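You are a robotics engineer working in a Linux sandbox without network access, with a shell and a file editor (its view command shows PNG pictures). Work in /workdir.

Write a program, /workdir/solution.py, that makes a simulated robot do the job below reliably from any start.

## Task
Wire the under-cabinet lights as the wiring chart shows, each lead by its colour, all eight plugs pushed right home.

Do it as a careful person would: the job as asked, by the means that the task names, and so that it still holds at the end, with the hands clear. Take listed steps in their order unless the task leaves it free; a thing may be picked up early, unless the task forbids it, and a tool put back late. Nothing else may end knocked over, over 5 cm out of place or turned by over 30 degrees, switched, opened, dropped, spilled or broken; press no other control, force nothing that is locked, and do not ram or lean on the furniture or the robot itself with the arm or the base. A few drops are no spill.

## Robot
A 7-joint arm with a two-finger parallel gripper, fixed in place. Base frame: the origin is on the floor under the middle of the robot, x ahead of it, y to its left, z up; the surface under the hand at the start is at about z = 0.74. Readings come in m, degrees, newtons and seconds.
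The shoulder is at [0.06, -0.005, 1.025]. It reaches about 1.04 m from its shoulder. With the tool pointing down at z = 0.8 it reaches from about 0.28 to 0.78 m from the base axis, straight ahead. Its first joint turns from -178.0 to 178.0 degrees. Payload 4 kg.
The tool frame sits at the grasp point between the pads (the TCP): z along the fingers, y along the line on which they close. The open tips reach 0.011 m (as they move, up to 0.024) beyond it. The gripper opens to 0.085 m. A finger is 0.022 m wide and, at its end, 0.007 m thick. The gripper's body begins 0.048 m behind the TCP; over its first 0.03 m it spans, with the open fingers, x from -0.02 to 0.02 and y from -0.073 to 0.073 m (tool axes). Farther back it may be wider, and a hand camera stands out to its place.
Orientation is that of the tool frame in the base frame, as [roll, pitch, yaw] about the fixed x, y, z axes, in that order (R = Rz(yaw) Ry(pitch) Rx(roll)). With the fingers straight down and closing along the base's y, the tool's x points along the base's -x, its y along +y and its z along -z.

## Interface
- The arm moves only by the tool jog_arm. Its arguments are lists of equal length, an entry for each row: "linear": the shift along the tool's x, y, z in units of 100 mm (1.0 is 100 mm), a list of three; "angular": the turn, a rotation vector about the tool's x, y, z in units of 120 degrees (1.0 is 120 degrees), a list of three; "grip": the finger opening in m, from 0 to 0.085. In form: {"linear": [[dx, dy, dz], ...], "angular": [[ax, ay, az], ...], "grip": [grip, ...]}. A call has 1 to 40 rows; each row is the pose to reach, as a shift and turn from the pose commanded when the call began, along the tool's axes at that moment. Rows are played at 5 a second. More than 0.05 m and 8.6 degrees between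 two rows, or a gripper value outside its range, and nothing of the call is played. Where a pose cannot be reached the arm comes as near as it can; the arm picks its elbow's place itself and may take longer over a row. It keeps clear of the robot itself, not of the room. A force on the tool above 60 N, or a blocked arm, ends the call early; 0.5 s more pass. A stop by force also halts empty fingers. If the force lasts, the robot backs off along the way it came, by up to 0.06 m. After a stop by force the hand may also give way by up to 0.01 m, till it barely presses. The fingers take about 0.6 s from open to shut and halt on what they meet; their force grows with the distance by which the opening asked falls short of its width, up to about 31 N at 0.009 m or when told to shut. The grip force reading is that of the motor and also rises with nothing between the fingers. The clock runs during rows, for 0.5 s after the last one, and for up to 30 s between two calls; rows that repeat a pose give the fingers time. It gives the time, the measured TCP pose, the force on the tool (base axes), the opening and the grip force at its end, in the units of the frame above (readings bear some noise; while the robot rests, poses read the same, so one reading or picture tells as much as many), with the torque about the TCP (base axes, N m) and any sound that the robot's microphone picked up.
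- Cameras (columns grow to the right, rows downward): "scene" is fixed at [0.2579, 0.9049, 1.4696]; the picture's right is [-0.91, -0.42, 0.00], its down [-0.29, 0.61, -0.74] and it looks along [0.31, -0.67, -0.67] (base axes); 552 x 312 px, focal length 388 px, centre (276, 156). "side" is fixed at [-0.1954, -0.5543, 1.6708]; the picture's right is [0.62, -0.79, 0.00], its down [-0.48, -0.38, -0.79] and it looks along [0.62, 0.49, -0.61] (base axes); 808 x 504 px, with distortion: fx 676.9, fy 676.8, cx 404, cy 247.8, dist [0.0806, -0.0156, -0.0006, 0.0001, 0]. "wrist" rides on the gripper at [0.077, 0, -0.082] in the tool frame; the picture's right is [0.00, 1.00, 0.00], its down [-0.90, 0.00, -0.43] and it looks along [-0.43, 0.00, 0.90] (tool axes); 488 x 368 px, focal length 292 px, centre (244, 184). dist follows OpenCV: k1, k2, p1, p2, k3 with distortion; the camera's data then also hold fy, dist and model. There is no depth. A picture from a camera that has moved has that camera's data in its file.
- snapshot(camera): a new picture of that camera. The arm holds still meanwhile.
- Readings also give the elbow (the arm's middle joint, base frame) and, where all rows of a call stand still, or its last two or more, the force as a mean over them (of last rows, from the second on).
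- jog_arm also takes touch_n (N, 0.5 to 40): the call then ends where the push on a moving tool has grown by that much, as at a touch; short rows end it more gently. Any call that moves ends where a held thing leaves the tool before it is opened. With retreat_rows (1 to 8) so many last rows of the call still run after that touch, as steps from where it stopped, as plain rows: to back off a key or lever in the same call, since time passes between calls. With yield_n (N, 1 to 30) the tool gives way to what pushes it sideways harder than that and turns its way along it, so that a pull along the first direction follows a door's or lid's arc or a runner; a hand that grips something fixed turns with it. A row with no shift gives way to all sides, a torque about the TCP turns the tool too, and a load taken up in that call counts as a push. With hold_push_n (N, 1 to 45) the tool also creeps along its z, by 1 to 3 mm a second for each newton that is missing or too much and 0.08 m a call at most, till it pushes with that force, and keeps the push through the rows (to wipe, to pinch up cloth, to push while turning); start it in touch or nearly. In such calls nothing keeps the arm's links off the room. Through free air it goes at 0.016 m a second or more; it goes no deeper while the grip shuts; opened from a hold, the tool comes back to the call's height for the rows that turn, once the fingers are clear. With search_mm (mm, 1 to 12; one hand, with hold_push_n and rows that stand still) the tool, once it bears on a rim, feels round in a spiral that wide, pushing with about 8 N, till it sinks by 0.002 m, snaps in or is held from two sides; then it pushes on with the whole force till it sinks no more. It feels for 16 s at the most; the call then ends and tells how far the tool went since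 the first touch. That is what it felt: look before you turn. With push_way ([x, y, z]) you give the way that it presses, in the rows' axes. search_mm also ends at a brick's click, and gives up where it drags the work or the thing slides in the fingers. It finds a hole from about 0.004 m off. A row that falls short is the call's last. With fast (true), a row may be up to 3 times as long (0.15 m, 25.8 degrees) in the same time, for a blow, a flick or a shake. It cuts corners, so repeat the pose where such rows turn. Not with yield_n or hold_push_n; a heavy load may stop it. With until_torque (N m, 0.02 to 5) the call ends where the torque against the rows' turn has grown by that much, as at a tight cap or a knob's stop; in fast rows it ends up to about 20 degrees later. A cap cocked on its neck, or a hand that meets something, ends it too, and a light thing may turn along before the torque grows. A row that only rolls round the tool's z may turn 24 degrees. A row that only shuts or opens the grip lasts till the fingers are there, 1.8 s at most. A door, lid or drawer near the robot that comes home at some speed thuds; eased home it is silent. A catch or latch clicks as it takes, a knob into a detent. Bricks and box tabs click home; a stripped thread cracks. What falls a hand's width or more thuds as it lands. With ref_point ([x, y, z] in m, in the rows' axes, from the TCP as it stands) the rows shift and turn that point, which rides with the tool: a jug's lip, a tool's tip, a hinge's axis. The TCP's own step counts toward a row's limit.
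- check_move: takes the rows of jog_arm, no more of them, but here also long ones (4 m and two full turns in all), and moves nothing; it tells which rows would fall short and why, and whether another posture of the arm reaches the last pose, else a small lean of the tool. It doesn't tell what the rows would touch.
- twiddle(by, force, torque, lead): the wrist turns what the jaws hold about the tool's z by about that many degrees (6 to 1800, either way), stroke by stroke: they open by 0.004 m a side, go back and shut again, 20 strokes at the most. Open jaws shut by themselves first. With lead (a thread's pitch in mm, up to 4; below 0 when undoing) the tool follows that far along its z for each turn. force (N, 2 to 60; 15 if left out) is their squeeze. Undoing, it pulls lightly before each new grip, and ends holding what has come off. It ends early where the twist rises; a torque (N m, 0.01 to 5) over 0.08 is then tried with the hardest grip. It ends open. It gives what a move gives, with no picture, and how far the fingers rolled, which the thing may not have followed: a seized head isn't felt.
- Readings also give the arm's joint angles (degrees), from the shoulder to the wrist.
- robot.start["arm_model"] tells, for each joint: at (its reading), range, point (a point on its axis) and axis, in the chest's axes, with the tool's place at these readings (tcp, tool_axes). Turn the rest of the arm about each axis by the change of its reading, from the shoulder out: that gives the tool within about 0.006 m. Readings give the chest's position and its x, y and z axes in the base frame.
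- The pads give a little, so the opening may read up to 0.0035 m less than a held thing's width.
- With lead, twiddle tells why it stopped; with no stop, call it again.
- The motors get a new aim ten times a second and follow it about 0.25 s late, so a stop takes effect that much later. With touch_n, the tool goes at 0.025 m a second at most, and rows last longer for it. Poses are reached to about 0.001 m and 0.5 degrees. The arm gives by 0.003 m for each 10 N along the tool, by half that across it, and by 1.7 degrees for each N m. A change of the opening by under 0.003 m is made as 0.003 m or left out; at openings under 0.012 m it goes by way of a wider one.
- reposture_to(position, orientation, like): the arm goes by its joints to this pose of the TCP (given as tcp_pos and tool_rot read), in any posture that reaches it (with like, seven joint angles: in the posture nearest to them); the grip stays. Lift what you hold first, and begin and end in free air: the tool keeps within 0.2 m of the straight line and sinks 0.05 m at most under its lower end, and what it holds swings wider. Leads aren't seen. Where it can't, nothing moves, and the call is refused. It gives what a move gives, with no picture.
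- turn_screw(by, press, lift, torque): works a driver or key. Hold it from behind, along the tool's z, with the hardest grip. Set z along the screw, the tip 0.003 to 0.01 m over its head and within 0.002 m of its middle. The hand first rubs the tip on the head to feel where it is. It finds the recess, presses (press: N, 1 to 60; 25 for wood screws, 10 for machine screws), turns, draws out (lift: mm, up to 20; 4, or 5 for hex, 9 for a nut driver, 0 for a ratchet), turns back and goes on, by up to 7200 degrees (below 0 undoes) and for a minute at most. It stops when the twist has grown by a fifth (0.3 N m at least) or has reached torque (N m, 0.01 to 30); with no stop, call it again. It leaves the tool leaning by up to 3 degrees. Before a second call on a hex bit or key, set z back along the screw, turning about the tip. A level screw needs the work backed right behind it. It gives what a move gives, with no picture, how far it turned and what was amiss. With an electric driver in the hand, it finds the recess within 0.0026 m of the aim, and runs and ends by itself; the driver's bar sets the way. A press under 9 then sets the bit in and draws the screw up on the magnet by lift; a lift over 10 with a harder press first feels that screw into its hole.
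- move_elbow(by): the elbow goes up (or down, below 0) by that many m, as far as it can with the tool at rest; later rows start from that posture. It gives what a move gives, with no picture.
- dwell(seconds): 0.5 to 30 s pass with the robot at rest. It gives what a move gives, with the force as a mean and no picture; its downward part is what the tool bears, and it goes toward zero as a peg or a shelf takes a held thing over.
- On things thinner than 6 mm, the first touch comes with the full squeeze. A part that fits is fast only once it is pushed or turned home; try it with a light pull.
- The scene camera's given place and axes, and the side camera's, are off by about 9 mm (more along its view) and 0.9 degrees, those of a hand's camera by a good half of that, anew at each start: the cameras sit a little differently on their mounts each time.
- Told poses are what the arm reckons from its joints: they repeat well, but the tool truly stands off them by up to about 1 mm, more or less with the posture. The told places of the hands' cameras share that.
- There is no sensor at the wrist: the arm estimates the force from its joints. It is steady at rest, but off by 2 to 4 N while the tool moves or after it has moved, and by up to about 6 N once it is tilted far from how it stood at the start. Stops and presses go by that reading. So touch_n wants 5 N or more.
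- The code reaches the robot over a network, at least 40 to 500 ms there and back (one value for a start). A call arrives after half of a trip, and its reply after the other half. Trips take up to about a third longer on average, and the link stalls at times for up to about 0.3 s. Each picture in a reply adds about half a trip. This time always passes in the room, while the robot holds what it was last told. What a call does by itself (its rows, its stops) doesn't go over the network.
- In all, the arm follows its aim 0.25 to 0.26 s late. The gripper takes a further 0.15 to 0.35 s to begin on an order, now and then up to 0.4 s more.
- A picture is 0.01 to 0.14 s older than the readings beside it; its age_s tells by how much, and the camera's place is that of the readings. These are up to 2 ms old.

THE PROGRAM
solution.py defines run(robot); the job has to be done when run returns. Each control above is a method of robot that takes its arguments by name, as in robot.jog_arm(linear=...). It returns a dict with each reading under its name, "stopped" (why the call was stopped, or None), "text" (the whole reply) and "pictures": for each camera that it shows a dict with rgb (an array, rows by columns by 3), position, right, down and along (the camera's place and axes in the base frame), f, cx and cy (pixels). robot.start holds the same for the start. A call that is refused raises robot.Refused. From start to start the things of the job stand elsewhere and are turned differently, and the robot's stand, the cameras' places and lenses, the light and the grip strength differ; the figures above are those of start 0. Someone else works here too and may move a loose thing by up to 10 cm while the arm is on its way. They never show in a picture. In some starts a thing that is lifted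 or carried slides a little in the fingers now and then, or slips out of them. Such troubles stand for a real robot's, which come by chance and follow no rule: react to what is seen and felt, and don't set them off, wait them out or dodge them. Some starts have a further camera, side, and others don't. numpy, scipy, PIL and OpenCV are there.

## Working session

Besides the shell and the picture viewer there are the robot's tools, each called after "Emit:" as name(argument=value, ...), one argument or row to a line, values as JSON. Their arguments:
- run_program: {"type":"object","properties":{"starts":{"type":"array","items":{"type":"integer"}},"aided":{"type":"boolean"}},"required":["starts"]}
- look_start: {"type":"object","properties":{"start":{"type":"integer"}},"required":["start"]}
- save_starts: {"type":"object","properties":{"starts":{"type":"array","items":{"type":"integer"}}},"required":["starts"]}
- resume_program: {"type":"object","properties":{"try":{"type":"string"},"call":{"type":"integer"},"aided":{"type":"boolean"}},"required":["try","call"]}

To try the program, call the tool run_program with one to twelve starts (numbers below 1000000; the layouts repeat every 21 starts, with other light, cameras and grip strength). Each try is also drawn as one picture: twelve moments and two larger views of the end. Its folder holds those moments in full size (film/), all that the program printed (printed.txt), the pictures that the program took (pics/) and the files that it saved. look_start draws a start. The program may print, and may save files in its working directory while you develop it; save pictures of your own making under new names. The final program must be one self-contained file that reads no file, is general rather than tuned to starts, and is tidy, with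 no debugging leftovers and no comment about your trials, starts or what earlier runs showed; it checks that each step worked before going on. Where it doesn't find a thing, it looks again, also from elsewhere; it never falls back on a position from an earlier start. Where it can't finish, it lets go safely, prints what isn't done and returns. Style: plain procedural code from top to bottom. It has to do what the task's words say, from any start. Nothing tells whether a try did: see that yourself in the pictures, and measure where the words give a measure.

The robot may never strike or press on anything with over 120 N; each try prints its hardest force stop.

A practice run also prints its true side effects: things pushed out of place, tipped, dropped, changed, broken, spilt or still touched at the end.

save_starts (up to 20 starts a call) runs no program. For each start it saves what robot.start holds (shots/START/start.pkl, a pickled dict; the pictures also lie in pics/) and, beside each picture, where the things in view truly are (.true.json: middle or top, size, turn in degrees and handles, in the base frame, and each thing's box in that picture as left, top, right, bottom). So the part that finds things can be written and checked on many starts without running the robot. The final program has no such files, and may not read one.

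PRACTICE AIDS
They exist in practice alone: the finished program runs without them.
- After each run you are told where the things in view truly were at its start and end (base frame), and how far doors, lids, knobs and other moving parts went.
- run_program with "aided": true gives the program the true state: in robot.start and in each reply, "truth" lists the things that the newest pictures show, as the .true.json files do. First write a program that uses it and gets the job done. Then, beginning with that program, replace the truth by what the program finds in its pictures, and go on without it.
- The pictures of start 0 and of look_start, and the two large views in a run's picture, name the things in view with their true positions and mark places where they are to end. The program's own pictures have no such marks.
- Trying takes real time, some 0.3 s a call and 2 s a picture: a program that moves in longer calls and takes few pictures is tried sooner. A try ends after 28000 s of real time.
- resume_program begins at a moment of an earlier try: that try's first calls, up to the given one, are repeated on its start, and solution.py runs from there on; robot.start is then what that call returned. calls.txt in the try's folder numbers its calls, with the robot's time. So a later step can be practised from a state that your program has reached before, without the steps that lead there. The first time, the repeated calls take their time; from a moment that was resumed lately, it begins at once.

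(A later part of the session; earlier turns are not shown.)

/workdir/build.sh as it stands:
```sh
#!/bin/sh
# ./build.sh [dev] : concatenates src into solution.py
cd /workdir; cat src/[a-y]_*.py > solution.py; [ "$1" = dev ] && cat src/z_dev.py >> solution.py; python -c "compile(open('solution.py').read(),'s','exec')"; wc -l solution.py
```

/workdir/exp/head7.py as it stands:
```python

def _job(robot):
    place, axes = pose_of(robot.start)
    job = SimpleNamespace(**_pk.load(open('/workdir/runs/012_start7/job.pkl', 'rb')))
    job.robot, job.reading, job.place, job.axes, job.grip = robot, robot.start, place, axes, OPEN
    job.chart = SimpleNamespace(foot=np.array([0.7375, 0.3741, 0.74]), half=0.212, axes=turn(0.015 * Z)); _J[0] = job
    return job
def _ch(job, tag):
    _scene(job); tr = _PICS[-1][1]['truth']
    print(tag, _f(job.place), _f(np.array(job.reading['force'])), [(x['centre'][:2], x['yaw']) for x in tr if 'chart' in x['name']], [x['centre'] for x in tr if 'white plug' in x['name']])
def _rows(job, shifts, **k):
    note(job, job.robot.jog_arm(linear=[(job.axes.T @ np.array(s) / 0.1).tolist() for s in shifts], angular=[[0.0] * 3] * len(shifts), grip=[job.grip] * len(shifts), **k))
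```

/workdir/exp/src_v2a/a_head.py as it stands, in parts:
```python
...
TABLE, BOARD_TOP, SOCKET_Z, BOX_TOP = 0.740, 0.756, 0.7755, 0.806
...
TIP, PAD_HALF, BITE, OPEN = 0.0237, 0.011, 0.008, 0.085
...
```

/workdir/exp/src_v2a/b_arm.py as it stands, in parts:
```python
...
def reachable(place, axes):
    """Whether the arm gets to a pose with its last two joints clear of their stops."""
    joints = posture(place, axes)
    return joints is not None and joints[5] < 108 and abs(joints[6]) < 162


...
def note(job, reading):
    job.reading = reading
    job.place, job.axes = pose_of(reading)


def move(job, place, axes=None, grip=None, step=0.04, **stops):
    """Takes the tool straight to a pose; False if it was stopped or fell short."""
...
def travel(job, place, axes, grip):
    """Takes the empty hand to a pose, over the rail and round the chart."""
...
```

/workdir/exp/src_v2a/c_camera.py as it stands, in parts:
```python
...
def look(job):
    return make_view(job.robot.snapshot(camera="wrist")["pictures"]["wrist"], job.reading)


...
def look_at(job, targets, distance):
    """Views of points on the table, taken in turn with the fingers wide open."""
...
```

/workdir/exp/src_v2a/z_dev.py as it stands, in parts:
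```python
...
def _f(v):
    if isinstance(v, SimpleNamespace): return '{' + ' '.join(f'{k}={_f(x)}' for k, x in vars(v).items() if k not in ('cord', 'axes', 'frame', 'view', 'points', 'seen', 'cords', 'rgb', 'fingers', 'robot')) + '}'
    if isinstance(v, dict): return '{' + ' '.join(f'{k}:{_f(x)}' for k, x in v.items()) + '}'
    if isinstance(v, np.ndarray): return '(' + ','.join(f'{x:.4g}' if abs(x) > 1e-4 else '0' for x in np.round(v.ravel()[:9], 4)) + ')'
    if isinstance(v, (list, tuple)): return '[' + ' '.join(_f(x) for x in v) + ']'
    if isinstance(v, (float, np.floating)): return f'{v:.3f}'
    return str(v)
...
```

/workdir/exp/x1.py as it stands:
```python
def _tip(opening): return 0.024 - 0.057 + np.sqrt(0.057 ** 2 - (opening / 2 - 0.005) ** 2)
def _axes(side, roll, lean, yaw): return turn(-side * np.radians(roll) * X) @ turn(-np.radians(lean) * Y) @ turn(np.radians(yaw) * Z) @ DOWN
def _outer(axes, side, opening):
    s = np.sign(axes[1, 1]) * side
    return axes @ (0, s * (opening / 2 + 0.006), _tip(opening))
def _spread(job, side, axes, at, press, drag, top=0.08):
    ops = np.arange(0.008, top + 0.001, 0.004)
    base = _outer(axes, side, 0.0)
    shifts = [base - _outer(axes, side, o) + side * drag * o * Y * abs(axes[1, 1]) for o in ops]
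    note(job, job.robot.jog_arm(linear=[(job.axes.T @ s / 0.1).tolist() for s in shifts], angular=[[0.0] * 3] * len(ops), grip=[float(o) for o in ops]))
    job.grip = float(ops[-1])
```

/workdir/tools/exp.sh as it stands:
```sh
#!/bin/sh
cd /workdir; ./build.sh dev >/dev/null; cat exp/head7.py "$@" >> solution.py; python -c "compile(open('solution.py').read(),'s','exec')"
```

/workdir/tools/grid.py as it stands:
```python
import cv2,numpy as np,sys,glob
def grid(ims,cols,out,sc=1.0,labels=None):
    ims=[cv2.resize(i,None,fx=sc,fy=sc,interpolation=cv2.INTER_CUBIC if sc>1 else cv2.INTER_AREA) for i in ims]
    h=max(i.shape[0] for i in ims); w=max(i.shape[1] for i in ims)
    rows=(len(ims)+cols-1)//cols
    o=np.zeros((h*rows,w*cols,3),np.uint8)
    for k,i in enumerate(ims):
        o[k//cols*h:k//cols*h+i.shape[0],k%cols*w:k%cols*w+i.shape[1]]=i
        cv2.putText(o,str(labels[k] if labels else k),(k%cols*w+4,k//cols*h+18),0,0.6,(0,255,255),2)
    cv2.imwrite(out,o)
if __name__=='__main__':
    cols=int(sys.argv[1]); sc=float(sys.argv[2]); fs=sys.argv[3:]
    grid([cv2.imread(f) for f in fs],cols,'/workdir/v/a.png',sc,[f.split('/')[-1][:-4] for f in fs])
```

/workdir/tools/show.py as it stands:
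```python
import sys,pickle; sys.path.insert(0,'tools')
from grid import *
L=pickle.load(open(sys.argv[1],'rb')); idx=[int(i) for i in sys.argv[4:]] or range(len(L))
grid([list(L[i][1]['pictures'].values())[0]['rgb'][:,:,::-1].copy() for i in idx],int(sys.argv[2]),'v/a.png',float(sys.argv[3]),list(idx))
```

View /workdir/v/a.png

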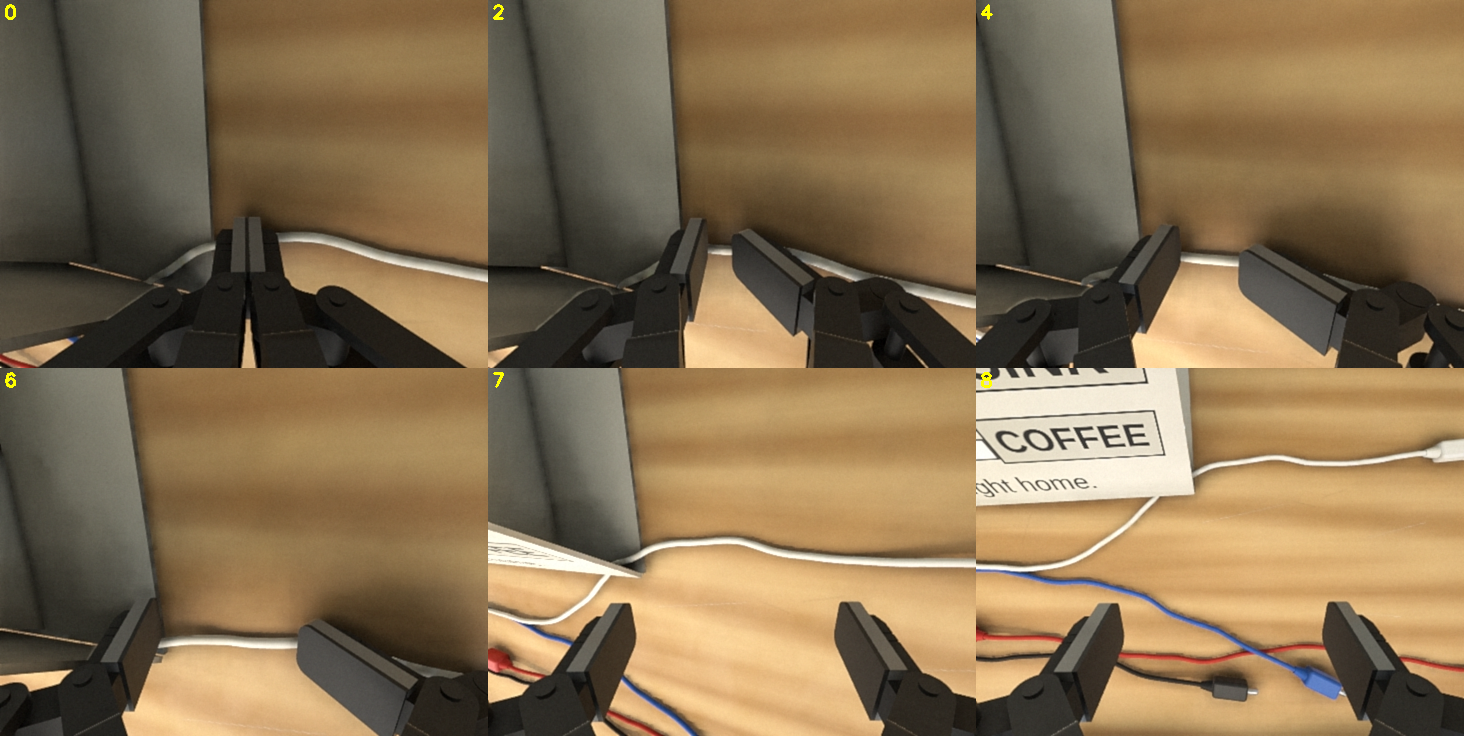

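```bash
cd /workdir
cat > exp/x2.py <<'E'
def _spread(job, side, axes, o0, o1, sink):
    ops = np.r_[np.linspace(max(o0, 0.012), o1, 10), o1]
    base = _outer(axes, side, o0)
    shifts = [base - _outer(axes, side, o) - sink * (o - o0) * Z for o in ops]
    note(job, job.robot.jog_arm(linear=[(job.axes.T @ s / 0.1).tolist() for s in shifts], angular=[[0.0] * 3] * len(shifts), grip=[float(o) for o in ops]))
    job.grip = float(ops[-1])
def _run(robot):
    job = _job(robot); side = -1
    a = _axes(side, 14, 20, 0); at = np.array([0.785, 0.138, TABLE + 0.007])
    p = at - _outer(a, side, 0.0); print(reachable(p, a), p)
    travel(job, p + (-0.02, side * 0.06, 0.08), a, 0.0)
    move(job, p + (0, side * 0.02, 0.03), a, step=0.02)
    move(job, p + 0.008 * Z, a, step=0.01); f0 = job.reading['force'][2]
    move(job, p - 0.012 * Z, a, step=0.003, touch_n=6); print(job.place - p, job.reading['force'], f0); look(job)
    move(job, job.place - 0.003 * Z); _ch(job, 'pressed')
    _rows(job, [side * d * Y for d in np.linspace(0.005, 0.04, 8)]); _ch(job, 'dragged'); look(job)
    for o0, o1 in ((0, 0.045), (0.045, 0.084)):
        _spread(job, side, a, o0, o1, 0.03); _ch(job, 'spread'); look(job); print(job.reading['opening'], job.reading['grip_force'])
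    move(job, job.place + (0, side * 0.01, 0.03)); move(job, job.place + (-0.02, side * 0.05, 0.05)); look(job)
    look_at(job, [np.array([0.7, 0.18, TABLE])], 0.25); _ch(job, 'end')
E
tools/exp.sh exp/x1.py exp/x2.py
```

```text
(no output)
```

Emit:
resume_program(
  try="012_start7",
  call=30,
  aided=true,
)

```text
start 7: the program ran to its end; ended at 82 s after 23 calls; force stops 0; side effects: none; picture: runs/026_start7/film.png
truly, at the start (base frame, m): black lead middle [0.609, 0.365, 0.743]; black plug middle [0.635, 0.556, 0.747], turned -103.0 degrees; black plug middle [0.583, 0.174, 0.747], turned -128.0 degrees; red lead middle [0.61, 0.155, 0.743]; red plug middle [0.631, 0.407, 0.747], turned -145.0 degrees; red plug middle [0.589, -0.097, 0.747], turned 140.0 degrees; blue lead middle [0.679, 0.373, 0.743]; blue plug middle [0.75, 0.657, 0.747], turned 98.0 degrees; blue plug middle [0.587, 0.097, 0.748], turned -116.0 degrees; white lead middle [0.736, 0.219, 0.745]; white plug middle [0.679, 0.472, 0.748], turned -82.0 degrees; white plug middle [0.781, -0.035, 0.747], turned 162.0 degrees
truly, at the end (base frame, m): black lead middle [0.609, 0.365, 0.743]; black plug middle [0.635, 0.556, 0.747], turned -103.0 degrees; black plug middle [0.583, 0.174, 0.747], turned -128.0 degrees; red lead middle [0.61, 0.155, 0.743]; red plug middle [0.631, 0.407, 0.747], turned -145.0 degrees; red plug middle [0.589, -0.097, 0.747], turned 140.0 degrees; blue lead middle [0.678, 0.373, 0.743]; blue plug middle [0.75, 0.657, 0.747], turned -108.0 degrees; blue plug middle [0.587, 0.097, 0.748], turned -116.0 degrees; white lead middle [0.739, 0.229, 0.744]; white plug middle [0.682, 0.473, 0.748], turned -85.0 degrees; white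 plug middle [0.789, -0.019, 0.747], turned 73.0 degrees; wiring chart middle [0.846, 0.408, 0.873], turned -87.0 degrees
True [0.77686667 0.13841575 0.77013391]
[ 0.00033333  0.00018425 -0.00133391] [-0.1, -2.1, 1.8] -1.5
pressed (0.7774,0.1386,0.7685) (-1.2,-2.4,4) [([0.833, 0.378], -89.0)] [[0.679, 0.471, 0.748], [0.781, -0.035, 0.747]]
dragged (0.7775,0.1019,0.7685) (0.4,1,3.9) [([0.84, 0.356], -86.0)] [[0.678, 0.435, 0.747], [0.784, -0.071, 0.747]]
spread (0.778,0.1205,0.7672) (0.7,-2.5,-0.7) [([0.842, 0.371], -87.0)] [[0.678, 0.438, 0.748], [0.784, -0.057, 0.747]]
0.0456 0.0
spread (0.7818,0.1417,0.7626) (-1.4,-2.9,2.5) [([0.846, 0.408], -87.0)] [[0.682, 0.472, 0.748], [0.789, -0.022, 0.747]]
0.0851 0.2
end (0.6651,0.1806,0.8846) (-0.4,-0.8,-0.4) [([0.846, 0.408], -87.0)] [[0.682, 0.473, 0.748], [0.789, -0.019, 0.747]]
[] real 46s
```

```bash
cd /workdir && python tools/show.py $(ls -d runs/* | tail -1)/log.pkl 3 0.9 0 3 5 7 8 9
```

```text
(no output)
```

View /workdir/v/a.png

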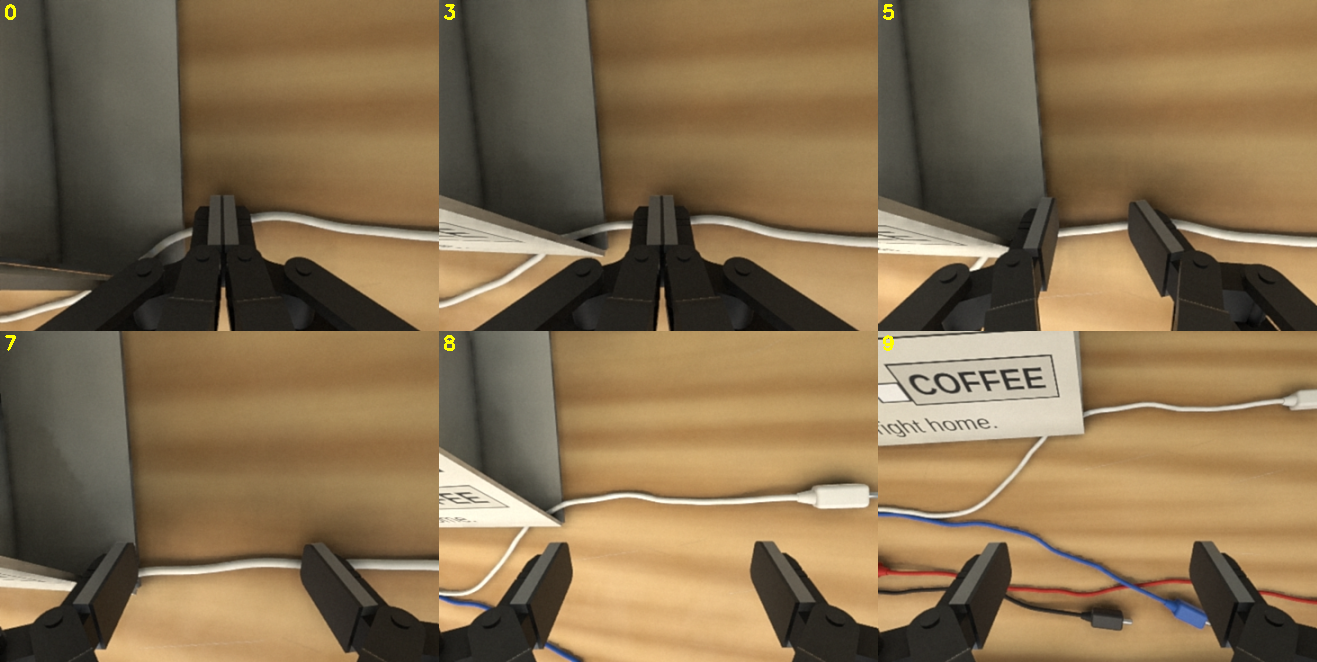

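```bash
cd /workdir
grep -n "white" runs/010_start7/log.txt | cut -c1-140 | head -20
```

```text
27:< survey {plugs={black:[{place=(0.6343,0.5563,0.7475) angle=1.466 tilt=0.000 colour=black crossings=()} {place=(0.5823,0.1723,0.7475) ang
70:< survey {plugs={black:[{place=(0.6023,0.4383,0.7475) angle=0.628 tilt=0.000 colour=black crossings=()}] red:[{place=(0.5863,-0.1057,0.74
113:< survey {plugs={black:[] red:[{place=(0.5883,-0.1057,0.7475) angle=4.608 tilt=0.000 colour=red crossings=(0.4664)} {place=(0.6363,0.398
114:< plan_next {cost=3.685 plug={place=(0.7823,-0.0357,0.7475) angle=4.817 tilt=0.000 colour=white crossings=()} socket=COFFEE route=[[(0.7
115:> pick {place=(0.7823,-0.0357,0.7475) angle=4.817 tilt=0.000 colour=white crossings=()} COFFEE
120:  true white plug [0.781, -0.035, 0.747] tilt 90 yaw 162.0 [0.74, 0.755] in hand (-0.0094,0.0074,0.0992)
121:< measure_plug {colour=white place=(0.78,-0.0345,0.7497) angle=4.733 tilt=-0.002}
126:  true white plug [0.78, -0.035, 0.748] tilt 90 yaw -179.0 [0.74, 0.756] in hand (0.0033,-0.0004,0.0197)
138:  true white plug [0.434, -0.055, 0.774] tilt 90 yaw 88.0 [0.766, 0.782] in hand (0.0034,0,0.02)
147:  true white plug [0.434, -0.055, 0.777] tilt 90 yaw 91.0 [0.769, 0.785] in hand (0.0032,-0.001,0.0204)
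180:< survey {plugs={black:[] red:[{place=(0.5823,0.3203,0.7475) angle=1.257 tilt=0.000 colour=red crossings=()} {place=(0.6023,-0.1537,0.74
181:< plan_next {cost=-1.238 plug={place=(0.5983,0.3623,0.7475) angle=1.466 tilt=0.000 colour=white crossings=()} socket=C route=[[(0.5983,0
182:> pick {place=(0.5983,0.3623,0.7475) angle=1.466 tilt=0.000 colour=white crossings=()} C
189:  true white plug [0.6, 0.36, 0.748] tilt 89 yaw -157.0 [0.74, 0.756] in hand (-0.0111,0.0031,0.0976)
216:< survey {plugs={black:[] red:[{place=(0.5823,0.3203,0.7475) angle=1.257 tilt=0.000 colour=red crossings=()} {place=(0.6023,-0.1557,0.74
217:< plan_next {cost=0.740 plug={place=(0.5983,0.3623,0.7475) angle=1.466 tilt=0.000 colour=white crossings=()} socket=C route=[[(0.5983,0.
218:> pick {place=(0.5983,0.3623,0.7475) angle=1.466 tilt=0.000 colour=white crossings=()} C
240:< survey {plugs={black:[] red:[{place=(0.6023,-0.1517,0.7475) angle=5.027 tilt=0.000 colour=red crossings=(0.5178)} {place=(0.5403,0.350
290:< survey {plugs={black:[] red:[{place=(0.5403,0.3283,0.7475) angle=1.466 tilt=0.000 colour=red crossings=()}] blue:[{place=(0.5403,0.698
292:chart {foot=(0.6049,0.5893,0.74) half=0.213} failures {'black': 0, 'red': 0, 'blue': 0, 'white': 2}
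```

View /workdir/runs/010_start7/film.png

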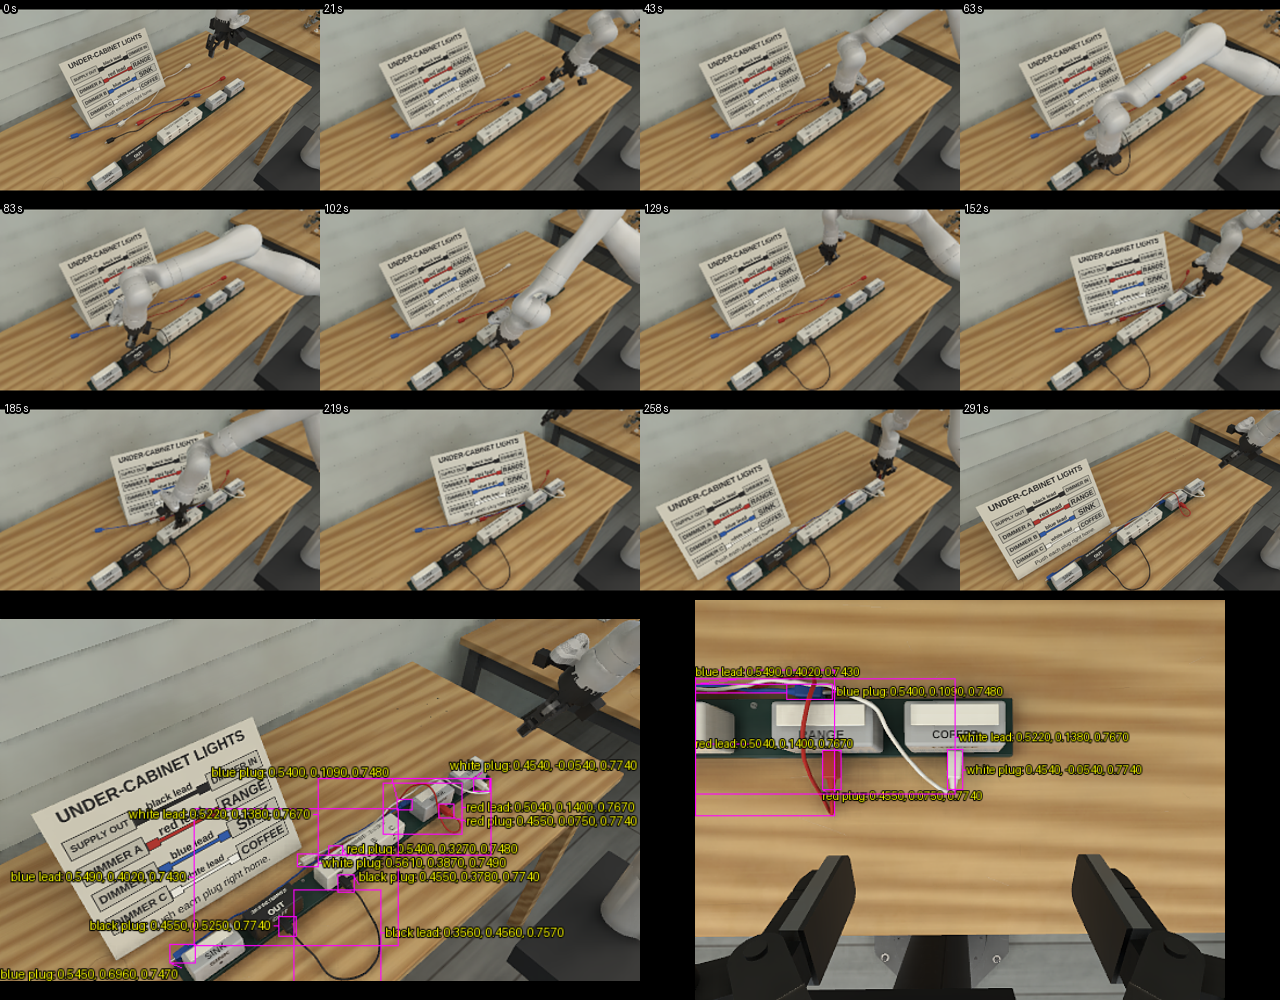

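```bash
cd /workdir && cat > exp/x2.py <<'E'
def _rock(at, side, roll):
    a = _axes(side, roll, 24, side * 30)
    return at - a @ (-0.007, 0, TIP), a
def _run(robot):
    job = _job(robot); side = -1
    at = np.array([0.781, 0.126, TABLE + 0.007])
    p, a = _rock(at, side, 22); print(reachable(p, a), p)
    travel(job, p + (-0.02, side * 0.06, 0.08), a, 0.0)
    move(job, p + (0, side * 0.02, 0.03), a, step=0.02)
    move(job, p + 0.008 * Z, a, step=0.01); f0 = job.reading['force'][2]
    move(job, p - 0.012 * Z, a, step=0.003, touch_n=6); print(job.place - p, job.reading['force'], f0); look(job)
    move(job, job.place - 0.003 * Z)
    _rows(job, [side * d * Y for d in np.linspace(0.005, 0.04, 8)]); _ch(job, 'dragged'); look(job)
    for roll in (22, 5, -12, -28):
        at = job.place + job.axes @ (-0.007, 0, TIP)
        move(job, *_rock(at, side, roll), hold_push_n=20, push_way=(job.axes.T @ -Z).tolist()); _ch(job, f'roll {roll}'); look(job); print(_f(at))
    move(job, job.place + (-0.01, side * 0.01, 0.03)); move(job, job.place + (-0.06, side * 0.05, 0.05))
    look_at(job, [np.array([0.7, 0.18, TABLE])], 0.25); _ch(job, 'end')
E
tools/exp.sh exp/x1.py exp/x2.py
```

```text
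(no output)
```

Emit:
resume_program(
  try="012_start7",
  call=30,
  aided=true,
)

```text
start 7: the program ran to its end; ended at 83 s after 27 calls; force stops 0; side effects: none; picture: runs/027_start7/film.png
truly, at the start (base frame, m): black lead middle [0.609, 0.365, 0.743]; black plug middle [0.635, 0.556, 0.747], turned -103.0 degrees; black plug middle [0.583, 0.174, 0.747], turned -128.0 degrees; red lead middle [0.61, 0.155, 0.743]; red plug middle [0.631, 0.407, 0.747], turned -145.0 degrees; red plug middle [0.589, -0.097, 0.747], turned 140.0 degrees; blue lead middle [0.679, 0.373, 0.743]; blue plug middle [0.75, 0.657, 0.747], turned 98.0 degrees; blue plug middle [0.587, 0.097, 0.748], turned -116.0 degrees; white lead middle [0.736, 0.219, 0.745]; white plug middle [0.679, 0.472, 0.748], turned -82.0 degrees; white plug middle [0.781, -0.035, 0.747], turned 162.0 degrees
truly, at the end (base frame, m): black lead middle [0.609, 0.365, 0.743]; black plug middle [0.635, 0.556, 0.747], turned -103.0 degrees; black plug middle [0.583, 0.174, 0.747], turned -128.0 degrees; red lead middle [0.61, 0.155, 0.743]; red plug middle [0.631, 0.407, 0.747], turned -146.0 degrees; red plug middle [0.589, -0.097, 0.747], turned 140.0 degrees; blue lead middle [0.68, 0.373, 0.743]; blue plug middle [0.75, 0.657, 0.747], turned 104.0 degrees; blue plug middle [0.587, 0.097, 0.748], turned -116.0 degrees; white lead middle [0.749, 0.179, 0.744]; white plug middle [0.678, 0.429, 0.747], turned 68.0 degrees; white plug middle [0.784, -0.077, 0.747], turned -167.0 degrees; wiring chart middle [0.842, 0.349, 0.873], turned -84.0 degrees
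True [0.77689842 0.11372057 0.76804953]
[ 0.00050158 -0.00022057 -0.00194953] [0.7, -0.9, 1.6] 0.3
dragged (0.7772,0.0782,0.7658) (1.3,2.7,4.2) [([0.839, 0.355], -86.0)] [[0.678, 0.44, 0.747], [0.784, -0.069, 0.747]]
roll 22 (0.7777,0.0785,0.7653) (-2.5,3.1,10) [([0.839, 0.355], -86.0)] [[0.678, 0.44, 0.747], [0.784, -0.069, 0.747]]
(0.7814,0.0906,0.7448)
roll 5 (0.7777,0.0857,0.7665) (-8.8,2.5,19.1) [([0.839, 0.355], -86.0)] [[0.678, 0.44, 0.747], [0.784, -0.07, 0.747]]
(0.7817,0.0909,0.7443)
roll -12 (0.7779,0.0935,0.7678) (-11,3.7,21.3) [([0.839, 0.355], -86.0)] [[0.678, 0.44, 0.747], [0.784, -0.07, 0.747]]
(0.782,0.0914,0.7428)
roll -28 (0.7785,0.101,0.7675) (-8.4,3.9,21) [([0.843, 0.358], -85.0)] [[0.678, 0.437, 0.747], [0.784, -0.07, 0.747]]
(0.7821,0.0921,0.7435)
end (0.6635,0.1804,0.8835) (-0.2,-1.6,-1.3) [([0.842, 0.349], -84.0)] [[0.678, 0.429, 0.747], [0.784, -0.077, 0.747]]
[] real 43s
```

```bash
cd /workdir && python tools/show.py $(ls -d runs/* | tail -1)/log.pkl 3 0.85 2 6 8 10 9 11
```

```text
(no output)
```

View /workdir/v/a.png

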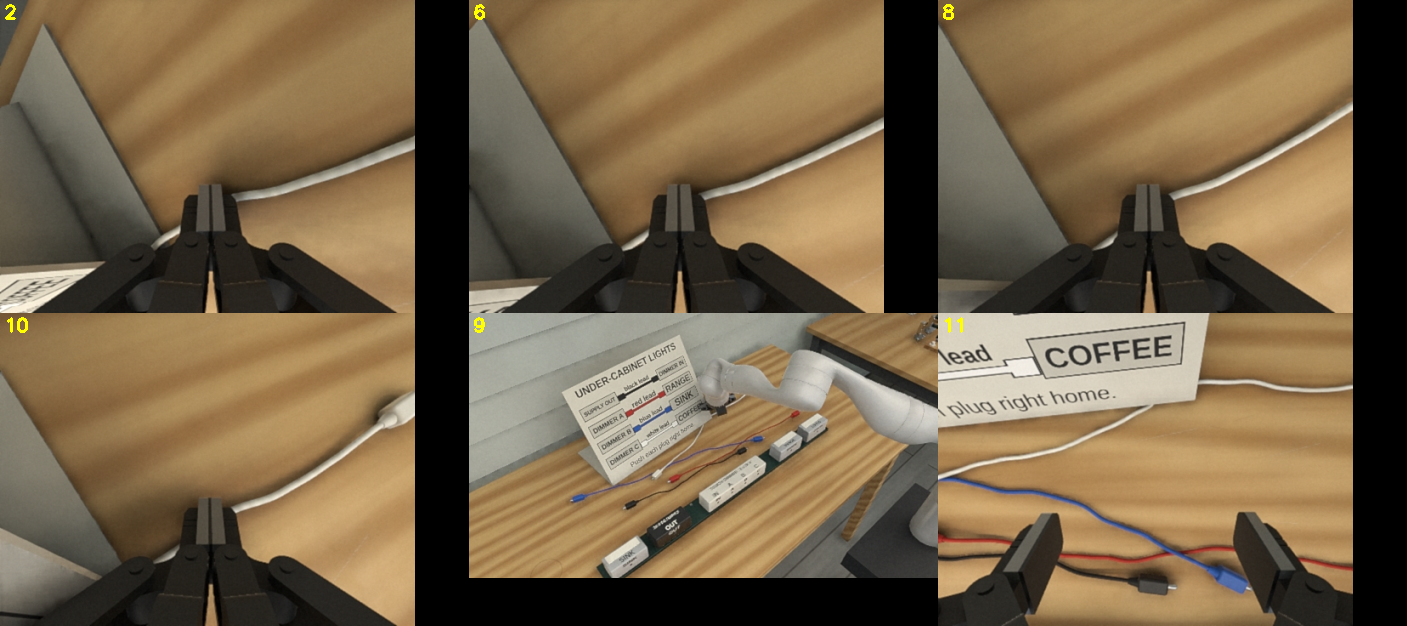

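```bash
cd /workdir; ls; ls src exp tools runs 2>/dev/null | head -120; wc -l src/*.py
```

```text
build.sh
exp
pics
runs
shots
solution.py
src
start0
tools
v
exp:
D.pkl
M.pkl
base.py
e1.py
e2.py
e3.py
e4.py
e5.py
head7.py
m0b.npy
m1.npy
src_v1
src_v2a
x1.py
x2.py

runs:
003_start1
004_start1
005_start1
006_start1
007_start1
008_start0
008_start1
008_start10
008_start13
008_start15
008_start17
008_start18
008_start20
008_start3
008_start7
008_start8
009_start15
010_start1
010_start36
010_start7
011_start10
012_start7
013_start7
014_start7
015_start7
016_start7
017_start7
018_start7
019_start1
019_start13
020_start42
020_start44
020_start46
020_start47
020_start48
020_start50
020_start51
020_start53
021_start7
022_start7
023_start7
024_start7
025_start7
026_start7
027_start7

src:
a_head.py
b_arm.py
c_camera.py
d_leads.py
e_plan.py
f_hands.py
g_run.py
z_dev.py

tools:
ba.py
ba2.py
ba3.py
cal.py
crop.py
exp.sh
fail.sh
grid.py
lib.py
sheet.py
show.py
stat.py
sum.sh
t.py
t1.py
t2.py
t3.py
t4.py
t5.py
t6.py
t7.py
top.py
   43 src/a_head.py
  159 src/b_arm.py
  208 src/c_camera.py
  212 src/d_leads.py
  136 src/e_plan.py
  136 src/f_hands.py
   31 src/g_run.py
   64 src/z_dev.py
  989 total
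```

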